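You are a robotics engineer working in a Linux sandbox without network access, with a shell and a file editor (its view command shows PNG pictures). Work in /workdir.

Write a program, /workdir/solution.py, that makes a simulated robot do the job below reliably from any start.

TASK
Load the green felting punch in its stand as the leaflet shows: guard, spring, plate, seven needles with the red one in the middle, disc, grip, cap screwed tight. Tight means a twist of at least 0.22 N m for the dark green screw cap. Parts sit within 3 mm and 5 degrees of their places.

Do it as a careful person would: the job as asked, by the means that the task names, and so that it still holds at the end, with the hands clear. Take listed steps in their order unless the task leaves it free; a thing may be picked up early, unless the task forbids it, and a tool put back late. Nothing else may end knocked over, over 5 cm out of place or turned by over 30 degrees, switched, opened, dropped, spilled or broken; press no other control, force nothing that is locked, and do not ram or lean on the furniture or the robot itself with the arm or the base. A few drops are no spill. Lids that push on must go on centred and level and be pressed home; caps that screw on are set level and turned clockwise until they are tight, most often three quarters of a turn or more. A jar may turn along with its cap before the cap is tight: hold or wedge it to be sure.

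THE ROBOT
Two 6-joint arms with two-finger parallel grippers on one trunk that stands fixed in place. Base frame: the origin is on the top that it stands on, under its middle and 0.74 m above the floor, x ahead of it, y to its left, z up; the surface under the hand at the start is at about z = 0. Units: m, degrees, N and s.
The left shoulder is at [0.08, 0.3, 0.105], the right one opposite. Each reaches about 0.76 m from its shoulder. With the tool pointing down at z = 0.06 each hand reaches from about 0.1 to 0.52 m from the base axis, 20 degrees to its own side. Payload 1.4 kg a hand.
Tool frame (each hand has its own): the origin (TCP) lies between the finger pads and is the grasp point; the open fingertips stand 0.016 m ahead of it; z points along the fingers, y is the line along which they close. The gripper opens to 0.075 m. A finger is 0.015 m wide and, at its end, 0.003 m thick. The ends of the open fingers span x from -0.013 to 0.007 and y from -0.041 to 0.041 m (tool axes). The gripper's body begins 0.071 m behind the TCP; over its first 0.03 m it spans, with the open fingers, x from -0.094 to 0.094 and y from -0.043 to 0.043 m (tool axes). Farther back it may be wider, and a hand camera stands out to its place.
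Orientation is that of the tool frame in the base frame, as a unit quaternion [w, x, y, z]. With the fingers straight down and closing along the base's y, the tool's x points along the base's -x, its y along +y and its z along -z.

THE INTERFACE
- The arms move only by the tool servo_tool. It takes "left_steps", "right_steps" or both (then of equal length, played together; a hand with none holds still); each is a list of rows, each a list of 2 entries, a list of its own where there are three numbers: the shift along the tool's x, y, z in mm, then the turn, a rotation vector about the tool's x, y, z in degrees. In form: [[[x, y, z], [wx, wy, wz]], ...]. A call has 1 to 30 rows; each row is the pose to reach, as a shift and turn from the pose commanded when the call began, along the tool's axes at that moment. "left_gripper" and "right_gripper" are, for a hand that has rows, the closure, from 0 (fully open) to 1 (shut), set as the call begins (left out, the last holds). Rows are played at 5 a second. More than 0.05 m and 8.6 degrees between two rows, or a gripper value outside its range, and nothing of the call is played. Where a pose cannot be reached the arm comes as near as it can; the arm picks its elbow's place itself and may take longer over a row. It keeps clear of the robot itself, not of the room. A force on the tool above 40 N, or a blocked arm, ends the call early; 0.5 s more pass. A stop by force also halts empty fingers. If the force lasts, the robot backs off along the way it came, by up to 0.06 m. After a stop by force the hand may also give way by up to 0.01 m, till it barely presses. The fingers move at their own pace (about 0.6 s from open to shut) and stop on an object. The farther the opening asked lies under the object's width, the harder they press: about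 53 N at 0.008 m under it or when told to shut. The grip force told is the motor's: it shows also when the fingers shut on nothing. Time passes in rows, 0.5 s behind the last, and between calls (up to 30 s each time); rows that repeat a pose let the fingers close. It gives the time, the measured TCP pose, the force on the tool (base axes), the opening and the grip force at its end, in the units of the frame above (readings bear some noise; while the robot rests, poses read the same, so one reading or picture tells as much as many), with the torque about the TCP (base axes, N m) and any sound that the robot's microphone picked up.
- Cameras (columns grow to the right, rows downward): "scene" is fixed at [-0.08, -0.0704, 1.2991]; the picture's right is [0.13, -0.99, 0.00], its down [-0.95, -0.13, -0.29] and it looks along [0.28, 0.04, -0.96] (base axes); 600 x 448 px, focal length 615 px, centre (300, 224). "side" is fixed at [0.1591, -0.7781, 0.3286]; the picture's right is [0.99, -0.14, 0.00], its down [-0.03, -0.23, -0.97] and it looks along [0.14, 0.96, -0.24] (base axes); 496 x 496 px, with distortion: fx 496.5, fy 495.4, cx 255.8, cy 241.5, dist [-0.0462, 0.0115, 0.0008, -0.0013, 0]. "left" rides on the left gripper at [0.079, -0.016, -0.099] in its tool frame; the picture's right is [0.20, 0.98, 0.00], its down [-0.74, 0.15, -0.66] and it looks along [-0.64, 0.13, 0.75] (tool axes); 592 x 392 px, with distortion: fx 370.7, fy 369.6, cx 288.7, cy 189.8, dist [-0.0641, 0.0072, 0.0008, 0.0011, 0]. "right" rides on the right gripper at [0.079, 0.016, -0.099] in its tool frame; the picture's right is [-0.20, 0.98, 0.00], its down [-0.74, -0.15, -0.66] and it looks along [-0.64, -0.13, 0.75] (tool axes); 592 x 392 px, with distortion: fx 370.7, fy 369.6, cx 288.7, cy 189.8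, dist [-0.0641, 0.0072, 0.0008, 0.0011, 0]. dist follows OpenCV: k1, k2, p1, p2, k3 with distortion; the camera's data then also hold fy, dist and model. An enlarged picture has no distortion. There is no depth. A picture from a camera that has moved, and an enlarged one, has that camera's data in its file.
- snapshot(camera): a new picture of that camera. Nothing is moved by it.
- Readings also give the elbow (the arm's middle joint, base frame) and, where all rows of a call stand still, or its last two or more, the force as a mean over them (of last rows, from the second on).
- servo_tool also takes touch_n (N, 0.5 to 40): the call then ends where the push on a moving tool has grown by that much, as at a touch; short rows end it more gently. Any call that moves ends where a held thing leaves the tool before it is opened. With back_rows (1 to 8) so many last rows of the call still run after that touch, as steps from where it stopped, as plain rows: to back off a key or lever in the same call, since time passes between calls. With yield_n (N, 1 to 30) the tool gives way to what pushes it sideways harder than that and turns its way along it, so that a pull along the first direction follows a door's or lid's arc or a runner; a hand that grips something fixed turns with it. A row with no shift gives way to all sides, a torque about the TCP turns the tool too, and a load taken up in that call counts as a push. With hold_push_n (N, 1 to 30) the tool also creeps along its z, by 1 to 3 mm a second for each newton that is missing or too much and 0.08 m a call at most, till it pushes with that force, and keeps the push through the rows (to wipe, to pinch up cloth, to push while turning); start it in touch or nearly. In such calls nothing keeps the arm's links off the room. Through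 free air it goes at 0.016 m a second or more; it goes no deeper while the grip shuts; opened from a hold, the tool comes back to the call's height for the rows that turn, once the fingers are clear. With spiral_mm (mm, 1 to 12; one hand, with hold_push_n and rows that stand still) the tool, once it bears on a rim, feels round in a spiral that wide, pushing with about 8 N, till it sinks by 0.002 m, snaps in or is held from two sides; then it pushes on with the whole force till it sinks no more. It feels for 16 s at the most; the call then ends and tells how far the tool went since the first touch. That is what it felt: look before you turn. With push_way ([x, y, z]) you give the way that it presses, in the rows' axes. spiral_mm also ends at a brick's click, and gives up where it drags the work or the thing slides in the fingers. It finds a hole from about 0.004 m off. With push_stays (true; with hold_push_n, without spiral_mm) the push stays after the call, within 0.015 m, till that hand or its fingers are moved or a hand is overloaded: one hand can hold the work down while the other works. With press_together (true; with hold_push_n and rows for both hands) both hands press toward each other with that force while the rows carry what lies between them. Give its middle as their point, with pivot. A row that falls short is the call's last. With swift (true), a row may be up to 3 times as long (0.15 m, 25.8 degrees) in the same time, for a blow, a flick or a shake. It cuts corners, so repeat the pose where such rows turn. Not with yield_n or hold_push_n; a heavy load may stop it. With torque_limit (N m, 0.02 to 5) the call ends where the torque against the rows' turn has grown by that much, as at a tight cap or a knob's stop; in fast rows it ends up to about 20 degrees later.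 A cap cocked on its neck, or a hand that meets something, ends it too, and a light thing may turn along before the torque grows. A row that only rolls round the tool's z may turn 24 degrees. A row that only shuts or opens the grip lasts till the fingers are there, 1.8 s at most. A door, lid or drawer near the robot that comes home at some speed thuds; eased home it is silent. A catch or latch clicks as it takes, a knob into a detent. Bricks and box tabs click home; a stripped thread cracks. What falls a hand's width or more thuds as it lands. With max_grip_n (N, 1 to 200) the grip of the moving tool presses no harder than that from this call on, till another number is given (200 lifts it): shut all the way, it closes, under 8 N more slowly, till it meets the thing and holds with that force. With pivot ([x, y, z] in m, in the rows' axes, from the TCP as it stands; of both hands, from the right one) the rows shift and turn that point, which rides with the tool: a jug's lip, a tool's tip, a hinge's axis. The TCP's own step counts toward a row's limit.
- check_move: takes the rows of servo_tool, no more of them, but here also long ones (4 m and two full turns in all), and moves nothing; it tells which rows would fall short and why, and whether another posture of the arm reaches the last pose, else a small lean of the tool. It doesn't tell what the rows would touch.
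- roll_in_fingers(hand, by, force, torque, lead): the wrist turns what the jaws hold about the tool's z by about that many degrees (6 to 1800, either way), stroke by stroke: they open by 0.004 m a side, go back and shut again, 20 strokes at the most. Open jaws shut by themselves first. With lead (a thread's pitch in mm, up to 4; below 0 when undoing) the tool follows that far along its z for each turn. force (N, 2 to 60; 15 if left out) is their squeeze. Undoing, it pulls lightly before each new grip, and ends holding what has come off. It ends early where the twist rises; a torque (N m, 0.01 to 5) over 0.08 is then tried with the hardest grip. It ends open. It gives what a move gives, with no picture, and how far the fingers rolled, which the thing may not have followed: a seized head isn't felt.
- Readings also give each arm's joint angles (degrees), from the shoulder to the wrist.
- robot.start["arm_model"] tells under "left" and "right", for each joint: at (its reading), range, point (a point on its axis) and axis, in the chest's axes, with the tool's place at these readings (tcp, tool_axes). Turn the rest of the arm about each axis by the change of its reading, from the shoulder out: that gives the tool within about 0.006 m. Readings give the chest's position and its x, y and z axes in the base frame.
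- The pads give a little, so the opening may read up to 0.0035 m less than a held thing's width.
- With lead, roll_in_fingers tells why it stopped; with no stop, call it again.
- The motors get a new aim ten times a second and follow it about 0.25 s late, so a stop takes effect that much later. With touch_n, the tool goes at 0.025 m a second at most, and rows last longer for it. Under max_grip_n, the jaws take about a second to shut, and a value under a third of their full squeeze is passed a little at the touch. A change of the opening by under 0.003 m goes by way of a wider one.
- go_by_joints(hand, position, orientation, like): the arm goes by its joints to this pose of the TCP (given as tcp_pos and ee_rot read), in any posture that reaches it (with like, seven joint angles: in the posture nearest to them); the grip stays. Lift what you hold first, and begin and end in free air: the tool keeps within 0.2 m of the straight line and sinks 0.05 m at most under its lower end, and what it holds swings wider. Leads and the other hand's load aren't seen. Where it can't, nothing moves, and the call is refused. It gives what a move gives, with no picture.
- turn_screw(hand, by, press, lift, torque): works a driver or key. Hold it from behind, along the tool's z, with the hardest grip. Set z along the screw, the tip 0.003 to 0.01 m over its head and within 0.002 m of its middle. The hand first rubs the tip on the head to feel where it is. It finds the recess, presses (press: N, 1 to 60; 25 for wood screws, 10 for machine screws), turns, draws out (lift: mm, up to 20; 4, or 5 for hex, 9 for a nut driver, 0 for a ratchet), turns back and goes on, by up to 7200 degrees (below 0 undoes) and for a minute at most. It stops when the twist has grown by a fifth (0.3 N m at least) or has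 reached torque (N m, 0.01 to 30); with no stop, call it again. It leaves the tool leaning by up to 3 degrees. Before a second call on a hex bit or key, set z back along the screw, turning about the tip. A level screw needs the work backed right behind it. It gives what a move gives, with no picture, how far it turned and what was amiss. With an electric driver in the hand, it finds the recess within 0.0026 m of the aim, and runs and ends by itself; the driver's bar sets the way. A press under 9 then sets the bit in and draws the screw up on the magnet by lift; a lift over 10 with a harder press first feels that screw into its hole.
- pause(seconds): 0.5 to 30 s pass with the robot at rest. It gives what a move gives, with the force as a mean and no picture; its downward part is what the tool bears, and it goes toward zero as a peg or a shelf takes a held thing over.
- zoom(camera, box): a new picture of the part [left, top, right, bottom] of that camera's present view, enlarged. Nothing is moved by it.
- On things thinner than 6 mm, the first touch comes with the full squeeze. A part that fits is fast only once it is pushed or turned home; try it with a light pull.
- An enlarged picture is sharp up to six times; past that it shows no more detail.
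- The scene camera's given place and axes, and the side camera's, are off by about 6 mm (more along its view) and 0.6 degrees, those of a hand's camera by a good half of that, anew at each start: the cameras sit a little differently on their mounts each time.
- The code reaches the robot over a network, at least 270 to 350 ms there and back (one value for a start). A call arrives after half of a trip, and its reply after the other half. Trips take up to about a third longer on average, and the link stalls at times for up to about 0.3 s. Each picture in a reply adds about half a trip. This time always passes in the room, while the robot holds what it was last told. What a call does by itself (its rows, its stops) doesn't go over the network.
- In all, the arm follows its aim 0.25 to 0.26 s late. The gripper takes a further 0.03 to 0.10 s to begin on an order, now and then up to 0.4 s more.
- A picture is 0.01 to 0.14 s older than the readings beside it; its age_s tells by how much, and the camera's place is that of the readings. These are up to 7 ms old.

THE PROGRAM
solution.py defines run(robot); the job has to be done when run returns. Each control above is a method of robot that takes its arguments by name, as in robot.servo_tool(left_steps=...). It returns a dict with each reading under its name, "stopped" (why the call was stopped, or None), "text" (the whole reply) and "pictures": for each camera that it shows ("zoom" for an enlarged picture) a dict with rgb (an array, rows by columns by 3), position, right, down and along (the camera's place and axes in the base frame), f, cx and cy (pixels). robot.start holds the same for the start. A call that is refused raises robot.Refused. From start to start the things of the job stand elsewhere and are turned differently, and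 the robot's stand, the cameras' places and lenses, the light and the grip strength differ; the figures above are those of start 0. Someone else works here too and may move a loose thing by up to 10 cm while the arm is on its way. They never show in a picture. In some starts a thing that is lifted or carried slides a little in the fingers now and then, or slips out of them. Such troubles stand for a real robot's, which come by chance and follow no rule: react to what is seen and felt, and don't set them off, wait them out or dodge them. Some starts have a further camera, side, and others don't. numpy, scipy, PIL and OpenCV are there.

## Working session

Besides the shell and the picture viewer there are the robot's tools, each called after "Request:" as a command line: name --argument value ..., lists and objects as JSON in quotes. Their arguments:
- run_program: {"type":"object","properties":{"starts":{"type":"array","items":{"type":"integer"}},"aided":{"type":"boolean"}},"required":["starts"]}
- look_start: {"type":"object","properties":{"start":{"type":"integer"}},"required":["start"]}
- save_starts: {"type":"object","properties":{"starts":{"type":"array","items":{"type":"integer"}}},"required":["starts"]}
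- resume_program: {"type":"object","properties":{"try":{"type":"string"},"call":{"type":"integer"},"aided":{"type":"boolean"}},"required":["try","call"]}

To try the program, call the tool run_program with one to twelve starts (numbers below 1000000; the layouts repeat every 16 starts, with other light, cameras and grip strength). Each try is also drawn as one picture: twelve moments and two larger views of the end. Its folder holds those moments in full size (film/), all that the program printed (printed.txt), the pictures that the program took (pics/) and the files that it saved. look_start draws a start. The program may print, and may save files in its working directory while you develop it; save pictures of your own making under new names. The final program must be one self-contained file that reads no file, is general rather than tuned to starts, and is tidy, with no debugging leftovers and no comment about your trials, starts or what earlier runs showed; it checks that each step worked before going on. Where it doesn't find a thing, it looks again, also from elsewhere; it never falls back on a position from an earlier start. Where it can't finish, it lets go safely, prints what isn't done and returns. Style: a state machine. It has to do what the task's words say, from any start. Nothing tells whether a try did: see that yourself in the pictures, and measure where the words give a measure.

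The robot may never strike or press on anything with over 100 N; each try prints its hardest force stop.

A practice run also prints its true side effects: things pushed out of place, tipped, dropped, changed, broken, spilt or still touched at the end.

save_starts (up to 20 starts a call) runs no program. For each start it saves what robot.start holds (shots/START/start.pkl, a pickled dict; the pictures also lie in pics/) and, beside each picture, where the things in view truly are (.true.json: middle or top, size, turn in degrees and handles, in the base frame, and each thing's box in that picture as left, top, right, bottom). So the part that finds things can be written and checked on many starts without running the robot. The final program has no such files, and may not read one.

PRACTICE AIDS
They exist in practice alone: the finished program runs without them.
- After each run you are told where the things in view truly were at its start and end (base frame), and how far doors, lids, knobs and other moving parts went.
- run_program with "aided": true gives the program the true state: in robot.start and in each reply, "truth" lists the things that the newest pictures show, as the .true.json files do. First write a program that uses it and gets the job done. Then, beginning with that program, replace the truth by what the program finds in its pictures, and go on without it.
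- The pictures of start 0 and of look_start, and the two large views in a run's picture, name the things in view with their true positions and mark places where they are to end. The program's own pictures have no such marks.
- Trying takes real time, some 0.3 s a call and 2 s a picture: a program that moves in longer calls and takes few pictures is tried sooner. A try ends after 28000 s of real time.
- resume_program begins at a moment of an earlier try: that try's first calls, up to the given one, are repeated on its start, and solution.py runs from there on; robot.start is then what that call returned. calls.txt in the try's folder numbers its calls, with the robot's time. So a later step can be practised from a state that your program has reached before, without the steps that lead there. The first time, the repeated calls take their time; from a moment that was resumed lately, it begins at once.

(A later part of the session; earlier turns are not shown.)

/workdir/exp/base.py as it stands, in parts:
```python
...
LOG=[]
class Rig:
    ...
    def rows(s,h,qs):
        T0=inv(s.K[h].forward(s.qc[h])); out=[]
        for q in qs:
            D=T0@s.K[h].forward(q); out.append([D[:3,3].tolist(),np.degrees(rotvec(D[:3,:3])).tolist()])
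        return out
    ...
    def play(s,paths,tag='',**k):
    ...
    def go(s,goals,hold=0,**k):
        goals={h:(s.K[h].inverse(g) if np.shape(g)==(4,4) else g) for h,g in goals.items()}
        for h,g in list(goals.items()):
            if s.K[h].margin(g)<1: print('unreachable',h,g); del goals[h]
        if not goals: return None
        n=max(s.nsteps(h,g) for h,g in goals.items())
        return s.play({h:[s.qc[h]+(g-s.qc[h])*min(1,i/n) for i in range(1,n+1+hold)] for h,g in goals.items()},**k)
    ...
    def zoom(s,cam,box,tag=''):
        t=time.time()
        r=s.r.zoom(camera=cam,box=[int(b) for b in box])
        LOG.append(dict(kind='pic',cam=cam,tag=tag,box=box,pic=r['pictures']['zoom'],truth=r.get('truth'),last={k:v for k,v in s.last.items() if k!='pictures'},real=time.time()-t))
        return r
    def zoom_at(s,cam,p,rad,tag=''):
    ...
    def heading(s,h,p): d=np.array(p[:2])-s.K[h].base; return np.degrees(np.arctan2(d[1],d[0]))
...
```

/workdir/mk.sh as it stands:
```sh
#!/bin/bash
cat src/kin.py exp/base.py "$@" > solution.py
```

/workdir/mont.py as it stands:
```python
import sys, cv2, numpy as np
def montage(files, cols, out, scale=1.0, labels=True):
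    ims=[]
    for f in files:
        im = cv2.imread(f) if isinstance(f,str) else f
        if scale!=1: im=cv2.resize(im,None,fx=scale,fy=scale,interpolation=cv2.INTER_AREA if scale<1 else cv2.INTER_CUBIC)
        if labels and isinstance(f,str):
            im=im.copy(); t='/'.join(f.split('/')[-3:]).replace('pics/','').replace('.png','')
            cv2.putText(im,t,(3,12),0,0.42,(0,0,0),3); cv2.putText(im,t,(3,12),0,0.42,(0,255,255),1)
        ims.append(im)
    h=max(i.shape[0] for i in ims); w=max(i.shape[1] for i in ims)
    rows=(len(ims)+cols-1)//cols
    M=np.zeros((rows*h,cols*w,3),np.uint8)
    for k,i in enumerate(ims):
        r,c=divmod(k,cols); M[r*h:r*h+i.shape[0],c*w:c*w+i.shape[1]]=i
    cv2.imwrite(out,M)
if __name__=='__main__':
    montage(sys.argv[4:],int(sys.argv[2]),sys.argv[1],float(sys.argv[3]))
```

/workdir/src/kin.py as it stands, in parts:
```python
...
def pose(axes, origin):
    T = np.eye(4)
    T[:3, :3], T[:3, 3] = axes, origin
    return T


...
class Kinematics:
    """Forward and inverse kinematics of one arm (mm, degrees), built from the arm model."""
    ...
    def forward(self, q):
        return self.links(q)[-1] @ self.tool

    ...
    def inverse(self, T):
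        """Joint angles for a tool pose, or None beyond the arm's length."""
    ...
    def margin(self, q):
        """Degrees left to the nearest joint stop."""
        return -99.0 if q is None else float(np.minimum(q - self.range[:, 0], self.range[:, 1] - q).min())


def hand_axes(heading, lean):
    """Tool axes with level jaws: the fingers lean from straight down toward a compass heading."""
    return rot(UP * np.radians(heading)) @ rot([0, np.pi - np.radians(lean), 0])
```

View /workdir/v/a.png

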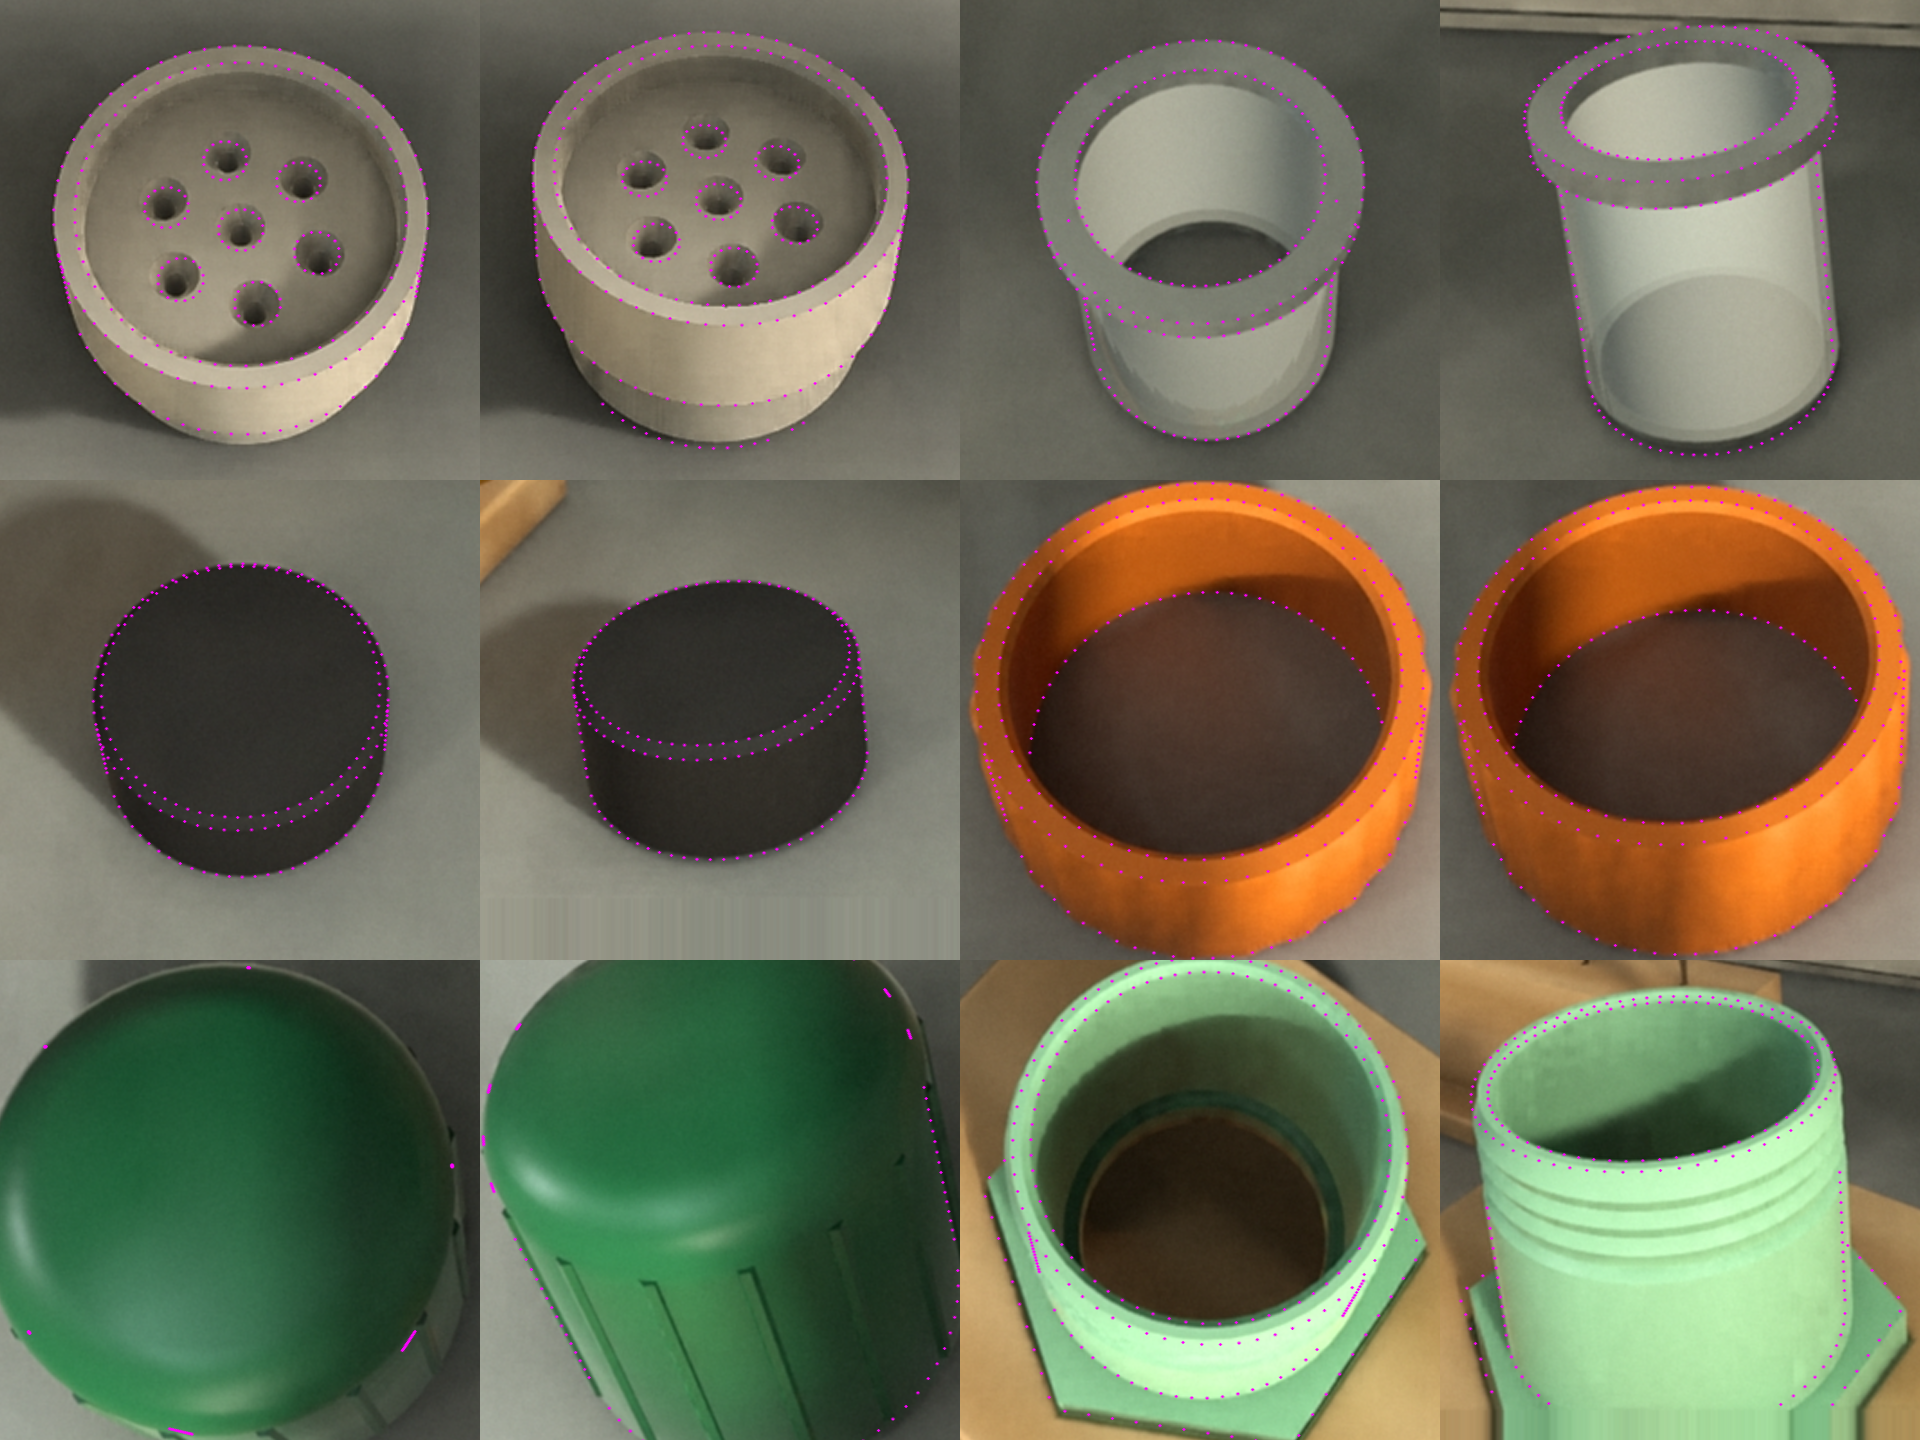

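```bash
cd /workdir; cat > exp/e4.py <<'EOF'
import os
def main(g,robot):
    st=int(os.getcwd().split('start')[-1])
    T={t['name']:np.array(t['centre'])*1000 for t in robot.start['truth']}
    home={h:g.K[h].inverse(pose(hand_axes(s*25,30),[300,s*400,250])) for h,s in (('left',1),('right',-1))}
    g.go(home)
    if st==12:
        h='left'; K=g.K[h]
        for off in (0,40,-40,80):
          for z in (20,80,200):
            out=[]
            for r in (130,160,190,220,250,280):
                Ts=[pose(hand_axes(off-30,l),[60+r*.866,300-r*.5,z]) for l in range(-10,62,3)]
                ls=[l for l,X in zip(range(-10,62,3),Ts) if K.margin(K.inverse(X))>1]
                qs=[K.inverse(X) for X in Ts if K.margin(K.inverse(X))>1]
                if not qs: out.append(None); continue
                try: t=robot.check_move(left_steps=g.rows(h,qs))['text']
                except robot.Refused as e: t=str(e)
                LOG.append(dict(kind='check',qs=qs,text=t))
                import re
                m=re.findall(r'\d+',t); out.append((ls[int(m[0])-1],'body' in t) if m else f'>{ls[-1]}')
            print(off,z,out)
        print(t)
        g.go(home,hold=3)
        q0={h:g.qc[h].copy() for h in home}
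        band=np.array([.4,.7,.75,.7,.6,.55])
        for k in range(8):
            d=[0,0,0,0.1,0.2,0.3,0.4,0][k]
            g.play({h:[q0[h]+d+band*a for a in (1.8,-1.7,1.6,-1.5,1.4,-1.3,1.2,-1.1,1,-.9,.8,0)] for h in home},tag=f'dith {d}')
        for k in range(16):
            g.play({h:[g.qc[h]+np.array([0,0,0,.1,.1,.1])] for h in home},tag=f'wrist')
        X=K.forward(q0['left']+[5,5,5,5,5,5]); x,y,z,w=Rotation.from_matrix(X[:3,:3]).as_quat()
        r=robot.go_by_joints(hand='left',position=(X[:3,3]/1000).tolist(),orientation=[w,x,y,z]); print(g.last['time'],r['time'],q0['left']+5,r['left_joint angles'])
        return
    names=['white needle plate','guard spring','clear guard tube','black pressure disc','orange grip ring','dark green screw cap','green punch barrel']
    for n in names:
        g.zoom_at('scene',T[n],60,n); g.zoom_at('side',T[n],50,n)
    for h in ('left','right'):
      for n in names:
        p=T[n]; hd=g.heading(h,p); r=np.linalg.norm(p[:2]-g.K[h].base)
        if not 240<r<450: continue
        g.go({h:pose(hand_axes(hd,25),[p[0],p[1],175])})
        for lean,dz in ((5,50),(30,40)):
            if n=='green punch barrel': lean=max(lean,12); dz=50
            if g.go({h:pose(hand_axes(hd,lean),p+[0,0,dz])},hold=2): g.zoom_at(h,p,42,n)
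        if n=='green punch barrel':
            g.go({h:pose(hand_axes(hd*.3,30),p+[0,0,90])},hold=2)
            for w in (0,.5,1):
                g.go({h:g.qc[h]},hold=3,**{h+'_gripper':w})
                g.zoom_at('side',p+[0,0,100],55,f'fing {w}'); g.zoom(h,[140,70,440,270],f'fing {w}')
            g.zoom_at('side',p+[0,0,160],140,f'hand')
        g.go({h:pose(hand_axes(hd,25),[p[0],p[1],175])},**{h+'_gripper':0})
      g.go({h:home[h]})
EOF
./mk.sh exp/e4.py
```

```text
(no output)
```

Request:
run_program --starts '[12,0,8,14]' --aided true

```text
start 12: the program ran to its end; ended at 66 s after 91 calls; force stops 0; side effects: none; picture: runs/006_start12/film.png
truly, at the start (base frame, m): clear guard tube middle [0.133, 0.03, 0.018], turned -136.0 degrees; guard spring middle [0.218, 0.035, 0.012], turned -109.0 degrees; white needle plate middle [0.222, 0.232, 0.013], turned 106.0 degrees; black pressure disc middle [0.262, -0.237, 0.007], turned 169.0 degrees; orange grip ring middle [0.135, -0.069, 0.01], turned -108.0 degrees; dark green screw cap middle [0.179, -0.156, 0.022], turned -77.0 degrees; beech needle rack middle [0.327, 0.147, 0.023], turned -91.0 degrees; folded teal t-shirt middle [0.293, -0.424, 0.03], turned -89.0 degrees; folded teal t-shirt middle [0.299, -0.419, 0.01], turned -91.0 degrees; mended teal t-shirt middle [0.549, -0.417, 0.033], its own corners (two of the hem, then the upper outer ends) [[0.451, -0.443, 0.002], [0.542, -0.455, 0.002], [0.622, -0.484, 0.003], [0.508, -0.348, 0.003]], the middle of its top edge [0.651, -0.383, 0.009], 22% lying open; green punch barrel middle [0.265, -0.08, 0.07], turned -90.0 degrees; punch leaflet middle [0.539, 0.01, 0.133], turned -111.0 degrees
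truly, at the end (base frame, m): clear guard tube middle [0.133, 0.03, 0.018], turned -136.0 degrees; guard spring middle [0.218, 0.035, 0.012], turned -109.0 degrees; white needle plate middle [0.222, 0.232, 0.013], turned 106.0 degrees; black pressure disc middle [0.262, -0.237, 0.007], turned 169.0 degrees; orange grip ring middle [0.135, -0.069, 0.01], turned -108.0 degrees; dark green screw cap middle [0.179, -0.156, 0.022], turned -77.0 degrees; folded teal t-shirt middle [0.293, -0.424, 0.03], turned -89.0 degrees; folded teal t-shirt middle [0.299, -0.419, 0.01], turned -91.0 degrees; beech needle rack middle [0.327, 0.147, 0.023], turned -91.0 degrees; mended teal t-shirt middle [0.549, -0.417, 0.033], its own corners (two of the hem, then the upper outer ends) [[0.451, -0.443, 0.002], [0.542, -0.455, 0.002], [0.622, -0.484, 0.003], [0.508, -0.348, 0.003]], the middle of its top edge [0.651, -0.383, 0.009], 22% lying open; green punch barrel middle [0.265, -0.08, 0.07], turned -90.0 degrees
wall 22:24:30
0 20 [(-10, True), (2, True), (17, True), '>56', '>59', '>59']
0 80 [(5, True), (17, True), (29, True), (50, True), '>59', '>59']
0 200 ['>59', '>59', '>59', '>59', '>59', '>59']
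40 20 [(32, True), (35, True), '>59', '>59', '>59', '>59']
40 80 [(47, True), '>59', '>59', '>59', '>59', '>59']
40 200 [None, '>53', '>59', '>59', '>59', '>59']
-40 20 [(-10, True), '>59', '>59', '>59', '>59', '>59']
-40 80 [(35, True), '>59', '>59', '>59', '>59', '>59']
-40 200 [None, '>53', '>59', '>59', '>59', '>59']
80 20 [(5, True), '>44', '>47', '>50', '>56', '>59']
80 80 ['>38', '>44', '>47', '>50', '>56', '>59']
80 200 [None, None, None, None, None, None]
every row is in reach
64.8 65.8 [-17.12  -9.1   94.7   79.43  96.44   7.49] [-17.3, -9.4, 0.0, 94.4, 78.3, 95.3, 6.5]
real 107.68735790252686

start 0: the program ran to its end; ended at 113 s after 87 calls; force stops 0; side effects: none; picture: runs/006_start0/film.png
truly, at the start (base frame, m): clear guard tube middle [0.395, 0.05, 0.018], turned -106.0 degrees; guard spring middle [0.127, 0.062, 0.012], turned -66.0 degrees; white needle plate middle [0.171, 0.214, 0.013], turned -75.0 degrees; red topped needle middle [0.318, 0.086, 0.047], turned -4.0 degrees; yellow topped needle middle [0.316, 0.056, 0.047], turned -4.0 degrees; yellow topped needle middle [0.313, 0.026, 0.047], turned -4.0 degrees; yellow topped needle middle [0.327, 0.206, 0.047], turned -4.0 degrees; yellow topped needle middle [0.32, 0.116, 0.047], turned -4.0 degrees; black pressure disc middle [0.386, -0.07, 0.007], turned 136.0 degrees; orange grip ring middle [0.265, -0.167, 0.01], turned -101.0 degrees; dark green screw cap middle [0.318, -0.26, 0.022], turned -25.0 degrees; folded teal t-shirt middle [0.293, -0.424, 0.03], turned -89.0 degrees; folded teal t-shirt middle [0.299, -0.419, 0.01], turned -91.0 degrees; beech needle rack middle [0.318, 0.116, 0.023], turned -94.0 degrees; mended teal t-shirt middle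 [0.549, -0.417, 0.033], its own corners (two of the hem, then the upper outer ends) [[0.451, -0.443, 0.002], [0.542, -0.455, 0.002], [0.622, -0.484, 0.003], [0.508, -0.348, 0.003]], the middle of its top edge [0.651, -0.383, 0.009], 22% lying open; green punch barrel middle [0.265, -0.08, 0.07], turned -90.0 degrees
truly, at the end (base frame, m): clear guard tube middle [0.395, 0.05, 0.018], turned -106.0 degrees; guard spring middle [0.127, 0.062, 0.012], turned -66.0 degrees; white needle plate middle [0.171, 0.214, 0.013], turned -75.0 degrees; red topped needle middle [0.318, 0.086, 0.047], turned -4.0 degrees; yellow topped needle middle [0.316, 0.056, 0.047], turned -4.0 degrees; yellow topped needle middle [0.313, 0.026, 0.047], turned -4.0 degrees; yellow topped needle middle [0.327, 0.206, 0.047], turned -4.0 degrees; yellow topped needle middle [0.325, 0.176, 0.047], turned -4.0 degrees; yellow topped needle middle [0.322, 0.146, 0.047], turned -4.0 degrees; yellow topped needle middle [0.32, 0.116, 0.047], turned -4.0 degrees; black pressure disc middle [0.386, -0.07, 0.007], turned 136.0 degrees; orange grip ring middle [0.265, -0.167, 0.01], turned -101.0 degrees; dark green screw cap middle [0.318, -0.26, 0.022], turned -25.0 degrees; folded teal t-shirt middle [0.293, -0.424, 0.03], turned -89.0 degrees; folded teal t-shirt middle [0.299, -0.419, 0.01], turned -91.0 degrees; mended teal t-shirt middle [0.549, -0.417, 0.033], its own corners (two of the hem, then the upper outer ends) [[0.451, -0.443, 0.002], [0.542, -0.455, 0.002], [0.622, -0.484, 0.003], [0.508, -0.348, 0.003]], the middle of its top edge [0.651, -0.383, 0.009], 22% lying open
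wall 22:24:23
real 203.01370644569397

start 8: the program ran to its end; ended at 125 s after 99 calls; force stops 0; side effects: none; picture: runs/006_start8/film.png
truly, at the start (base frame, m): clear guard tube middle [0.158, -0.126, 0.018], turned 1.0 degrees; guard spring middle [0.245, 0.095, 0.012], turned 167.0 degrees; white needle plate middle [0.181, 0.246, 0.013], turned 12.0 degrees; yellow topped needle middle [0.339, 0.067, 0.047], turned -21.0 degrees; yellow topped needle middle [0.404, 0.234, 0.047], turned -21.0 degrees; yellow topped needle middle [0.393, 0.206, 0.047], turned -21.0 degrees; yellow topped needle middle [0.382, 0.178, 0.047], turned -21.0 degrees; yellow topped needle middle [0.371, 0.15, 0.047], turned -21.0 degrees; black pressure disc middle [0.383, -0.007, 0.007], turned -50.0 degrees; orange grip ring middle [0.389, -0.122, 0.01], turned -158.0 degrees; dark green screw cap middle [0.194, -0.02, 0.022], turned -178.0 degrees; beech needle rack middle [0.369, 0.151, 0.023], turned -111.0 degrees; folded teal t-shirt middle [0.293, -0.424, 0.03], turned -89.0 degrees; folded teal t-shirt middle [0.299, -0.419, 0.01], turned -91.0 degrees; mended teal t-shirt middle [0.549, -0.417, 0.033], its own corners (two of the hem, then the upper outer ends) [[0.451, -0.443, 0.002], [0.542, -0.455, 0.002], [0.622, -0.484, 0.003], [0.508, -0.348, 0.003]], the middle of its top edge [0.651, -0.383, 0.009], 22% lying open; green punch barrel middle [0.265, -0.08, 0.07], turned -90.0 degrees
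truly, at the end (base frame, m): clear guard tube middle [0.158, -0.126, 0.018], turned 1.0 degrees; guard spring middle [0.245, 0.095, 0.012], turned 167.0 degrees; white needle plate middle [0.181, 0.246, 0.013], turned 12.0 degrees; red topped needle middle [0.361, 0.122, 0.047], turned -21.0 degrees; yellow topped needle middle [0.35, 0.095, 0.047], turned -21.0 degrees; yellow topped needle middle [0.339, 0.067, 0.047], turned -21.0 degrees; yellow topped needle middle [0.404, 0.234, 0.047], turned -21.0 degrees; yellow topped needle middle [0.393, 0.206, 0.047], turned -21.0 degrees; yellow topped needle middle [0.382, 0.178, 0.047], turned -21.0 degrees; yellow topped needle middle [0.371, 0.15, 0.047], turned -21.0 degrees; black pressure disc middle [0.383, -0.007, 0.007], turned -50.0 degrees; orange grip ring middle [0.389, -0.122, 0.01], turned -158.0 degrees; dark green screw cap middle [0.194, -0.02, 0.022], turned -178.0 degrees; folded teal t-shirt middle [0.293, -0.424, 0.03], turned -89.0 degrees; folded teal t-shirt middle [0.299, -0.419, 0.01], turned -91.0 degrees; mended teal t-shirt middle [0.549, -0.417, 0.033], its own corners (two of the hem, then the upper outer ends) [[0.451, -0.443, 0.002], [0.542, -0.455, 0.002], [0.622, -0.484, 0.003], [0.508, -0.348, 0.003]], the middle of its top edge [0.651, -0.383, 0.009], 22% lying open
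wall 22:24:30
real 215.78981947898865

start 14: the program ran to its end; ended at 112 s after 87 calls; force stops 0; side effects: none; picture: runs/006_start14/film.png
truly, at the start (base frame, m): clear guard tube middle [0.125, -0.159, 0.018], turned -71.0 degrees; guard spring middle [0.165, 0.071, 0.012], turned -88.0 degrees; white needle plate middle [0.106, 0.087, 0.013], turned -65.0 degrees; yellow topped needle middle [0.324, 0.06, 0.047], turned -7.0 degrees; black pressure disc middle [0.347, -0.195, 0.007], turned -6.0 degrees; orange grip ring middle [0.208, -0.185, 0.01], turned 58.0 degrees; dark green screw cap middle [0.144, -0.056, 0.022], turned 112.0 degrees; folded teal t-shirt middle [0.293, -0.424, 0.03], turned -89.0 degrees; folded teal t-shirt middle [0.299, -0.419, 0.01], turned -91.0 degrees; mended teal t-shirt middle [0.549, -0.417, 0.033], its own corners (two of the hem, then the upper outer ends) [[0.451, -0.443, 0.002], [0.542, -0.455, 0.002], [0.622, -0.484, 0.003], [0.508, -0.348, 0.003]], the middle of its top edge [0.651, -0.383, 0.009], 22% lying open; beech needle rack middle [0.329, 0.12, 0.023], turned -97.0 degrees; punch leaflet middle [0.49, 0.072, 0.133], turned -91.0 degrees; green punch barrel middle [0.265, -0.08, 0.07], turned -90.0 degrees
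truly, at the end (base frame, m): clear guard tube middle [0.125, -0.159, 0.018], turned -71.0 degrees; guard spring middle [0.168, 0.083, 0.012], turned -90.0 degrees; white needle plate middle [0.106, 0.087, 0.013], turned -65.0 degrees; yellow topped needle middle [0.324, 0.06, 0.047], turned -7.0 degrees; black pressure disc middle [0.347, -0.195, 0.007], turned -6.0 degrees; orange grip ring middle [0.208, -0.185, 0.01], turned 58.0 degrees; dark green screw cap middle [0.144, -0.056, 0.022], turned 112.0 degrees; folded teal t-shirt middle [0.293, -0.424, 0.03], turned -89.0 degrees; folded teal t-shirt middle [0.299, -0.419, 0.01], turned -91.0 degrees; mended teal t-shirt middle [0.549, -0.417, 0.033], its own corners (two of the hem, then the upper outer ends) [[0.451, -0.443, 0.002], [0.542, -0.455, 0.002], [0.622, -0.484, 0.003], [0.508, -0.348, 0.003]], the middle of its top edge [0.651, -0.383, 0.009], 22% lying open; green punch barrel middle [0.265, -0.08, 0.07], turned -90.0 degrees; beech needle rack middle [0.329, 0.12, 0.023], turned -97.0 degrees; punch leaflet middle [0.49, 0.072, 0.133], turned -91.0 degrees
wall 22:24:27
real 199.4333951473236
```

```bash
cd /workdir; cat > t5.py <<'EOF'
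import pickle,sys; sys.path.insert(0,'src')
from kin import *
from mont import montage
np.set_printoptions(precision=2,suppress=True,linewidth=190)
L=pickle.load(open('runs/006_start12/log.pkl','rb'))
for e in L:
    if e['kind']=='move' and e['tag']:
        r=e['r']; print(e['tag'],*[f"{e['qc'][h]-np.array(r[h+'_joint angles'])[Kinematics.JOINTS]} {np.array(r[h+'_tcp_pos'])*1000}" for h in ('left',)])
L=pickle.load(open('runs/006_start0/log.pkl','rb'))
P=[e for e in L if e['kind']=='pic' and (e['tag'].startswith('fing') or e['tag']=='hand')]
P=[P[i] for i in (0,4,6,13,1,3,5,12)]
montage([np.ascontiguousarray(e['pic']['rgb'][:,:,::-1]) for e in P],4,'v/a.png',0.8)
EOF
python3 t5.py
```

```text
dith 0 [-0.12 -0.1   0.   -0.77  0.04  0.09] [297.3 398.4 248.6]
dith 0 [-0.22 -0.1  -0.1  -0.47  0.04 -0.01] [298.8 398.4 248.5]
dith 0 [-0.32 -0.2  -0.1  -0.47 -0.06 -0.11] [299.1 398.2 248.3]
dith 0.1 [-0.12 -0.1   0.   -0.37  0.04  0.09] [299.2 398.7 248.1]
dith 0.2 [-0.22 -0.   -0.1  -0.27 -0.06  0.09] [298.8 398.1 247. ]
dith 0.3 [ 0.08 -0.1   0.   -0.17  0.04  0.09] [298.9 399.1 246.2]
dith 0.4 [-0.02 -0.1   0.   -0.07  0.04  0.09] [298.7 398.7 244.9]
dith 0 [-0.12 -0.1  -0.2  -0.37 -0.26 -0.21] [298.6 399.6 247.7]
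wrist [-0.12 -0.1  -0.2  -0.27 -0.16 -0.11] [298.6 399.6 247.8]
wrist [-0.02 -0.1  -0.2  -0.17 -0.06 -0.01] [298.5 399.8 247.9]
wrist [-0.02 -0.1  -0.2  -0.07  0.04  0.09] [298.5 399.9 247.9]
wrist [-0.02 -0.1  -0.2   0.03  0.04  0.19] [298.4 400.3 247.9]
wrist [-0.12 -0.1  -0.2   0.13  0.14  0.29] [298.5 400.  248. ]
wrist [-0.02 -0.1  -0.2   0.23  0.24  0.39] [298.4 400.2 248.1]
wrist [-0.02 -0.1  -0.2   0.33  0.34  0.49] [298.4 400.2 248.1]
wrist [-0.02 -0.1  -0.2   0.43  0.44  0.59] [298.3 400.3 248.2]
wrist [-0.12 -0.1  -0.1   0.43  0.44  0.39] [298.4 399.8 248.1]
wrist [-0.12 -0.1  -0.1   0.53  0.44  0.39] [298.1 399.8 248.1]
wrist [-0.12 -0.1  -0.1   0.53  0.54  0.49] [297.9 400.  248.1]
wrist [-0.02 -0.1  -0.1   0.53  0.64  0.49] [297.3 399.9 248.1]
wrist [-0.02 -0.1  -0.1   0.63  0.74  0.59] [297.2 400.1 248.1]
wrist [-0.02 -0.1  -0.1   0.73  0.84  0.69] [297.2 400.1 248.1]
wrist [-0.02 -0.1  -0.1   0.73  0.94  0.59] [296.9 399.9 248.1]
wrist [-0.02 -0.1  -0.1   0.83  1.04  0.69] [296.9 399.9 248.1]
```

View /workdir/v/a.png

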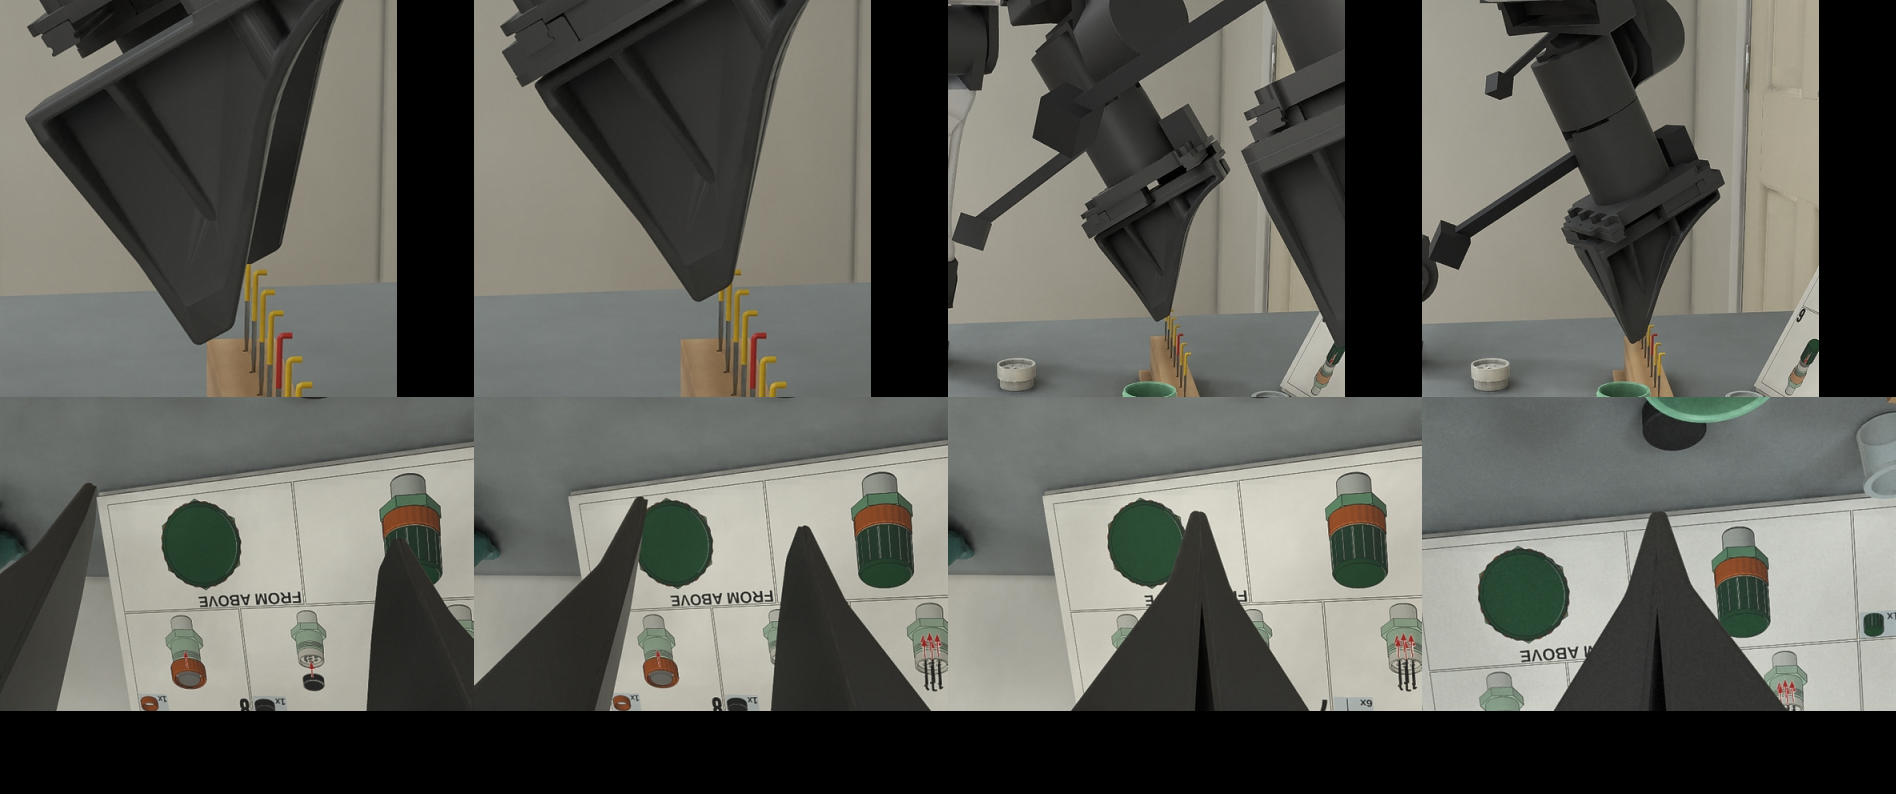

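```bash
cd /workdir; cat > t5.py <<'EOF'
import pickle,sys; sys.path.insert(0,'src')
from kin import *
from mont import montage
np.set_printoptions(precision=2,suppress=True,linewidth=190)
for st in (0,5):
  L=pickle.load(open(f'runs/004_start{st}/log.pkl','rb'))
  for h in ('left','right'):
    E=np.array([e['qc'][h]-np.array(e['r'][h+'_joint angles'])[Kinematics.JOINTS] for e in L if e.get('tag')=='fric'])
    print(st,h,np.abs(E).mean(0),np.abs(E).std(0))
A={}
for st in (0,8,14):
  for e in pickle.load(open(f'runs/006_start{st}/log.pkl','rb')):
    if e['kind']=='pic': A.setdefault((e['tag'],e['cam']),[]).append(e['pic']['rgb'][:,:,::-1])
print({k:len(v) for k,v in A.items() if k[1] in('left','right')})
def c(im,s=1.5,flip=False):
    im=cv2.resize(im,None,fx=s,fy=s,interpolation=cv2.INTER_CUBIC); h,w=im.shape[:2]; im=im[h//2-240:h//2+240,w//2-240:w//2+240]
    return im[::-1,::-1] if flip else im
montage([c(A['guard spring','side'][2]),c(A['guard spring','left'][3],1.8,True),c(A['white needle plate','side'][0]),c(A['green punch barrel','side'][0],1.4),c(A['dark green screw cap','side'][0],1.3),c(A['orange grip ring','side'][2],1.3),c(A['green punch barrel','right'][1],1.25,True),c(A['clear guard tube','side'][2],1.4)],4,'v/a.png')
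EOF
python3 t5.py
```

```text
0 left [0.36 0.63 0.75 0.66 0.62 0.51] [0.14 0.17 0.17 0.2  0.19 0.13]
0 right [0.32 0.71 0.67 0.61 0.71 0.65] [0.12 0.2  0.27 0.18 0.18 0.16]
5 left [0.39 0.58 0.75 0.7  0.56 0.55] [0.16 0.21 0.14 0.23 0.17 0.17]
5 right [0.32 0.62 0.74 0.72 0.71 0.65] [0.17 0.15 0.2  0.2  0.15 0.2 ]
{('guard spring', 'left'): 6, ('clear guard tube', 'left'): 4, ('green punch barrel', 'left'): 6, ('fing 0', 'left'): 3, ('fing 0.5', 'left'): 3, ('fing 1', 'left'): 3, ('guard spring', 'right'): 6, ('black pressure disc', 'right'): 6, ('orange grip ring', 'right'): 4, ('dark green screw cap', 'right'): 6, ('green punch barrel', 'right'): 6, ('fing 0', 'right'): 3, ('fing 0.5', 'right'): 3, ('fing 1', 'right'): 3, ('black pressure disc', 'left'): 2, ('dark green screw cap', 'left'): 4, ('white needle plate', 'right'): 2}
```

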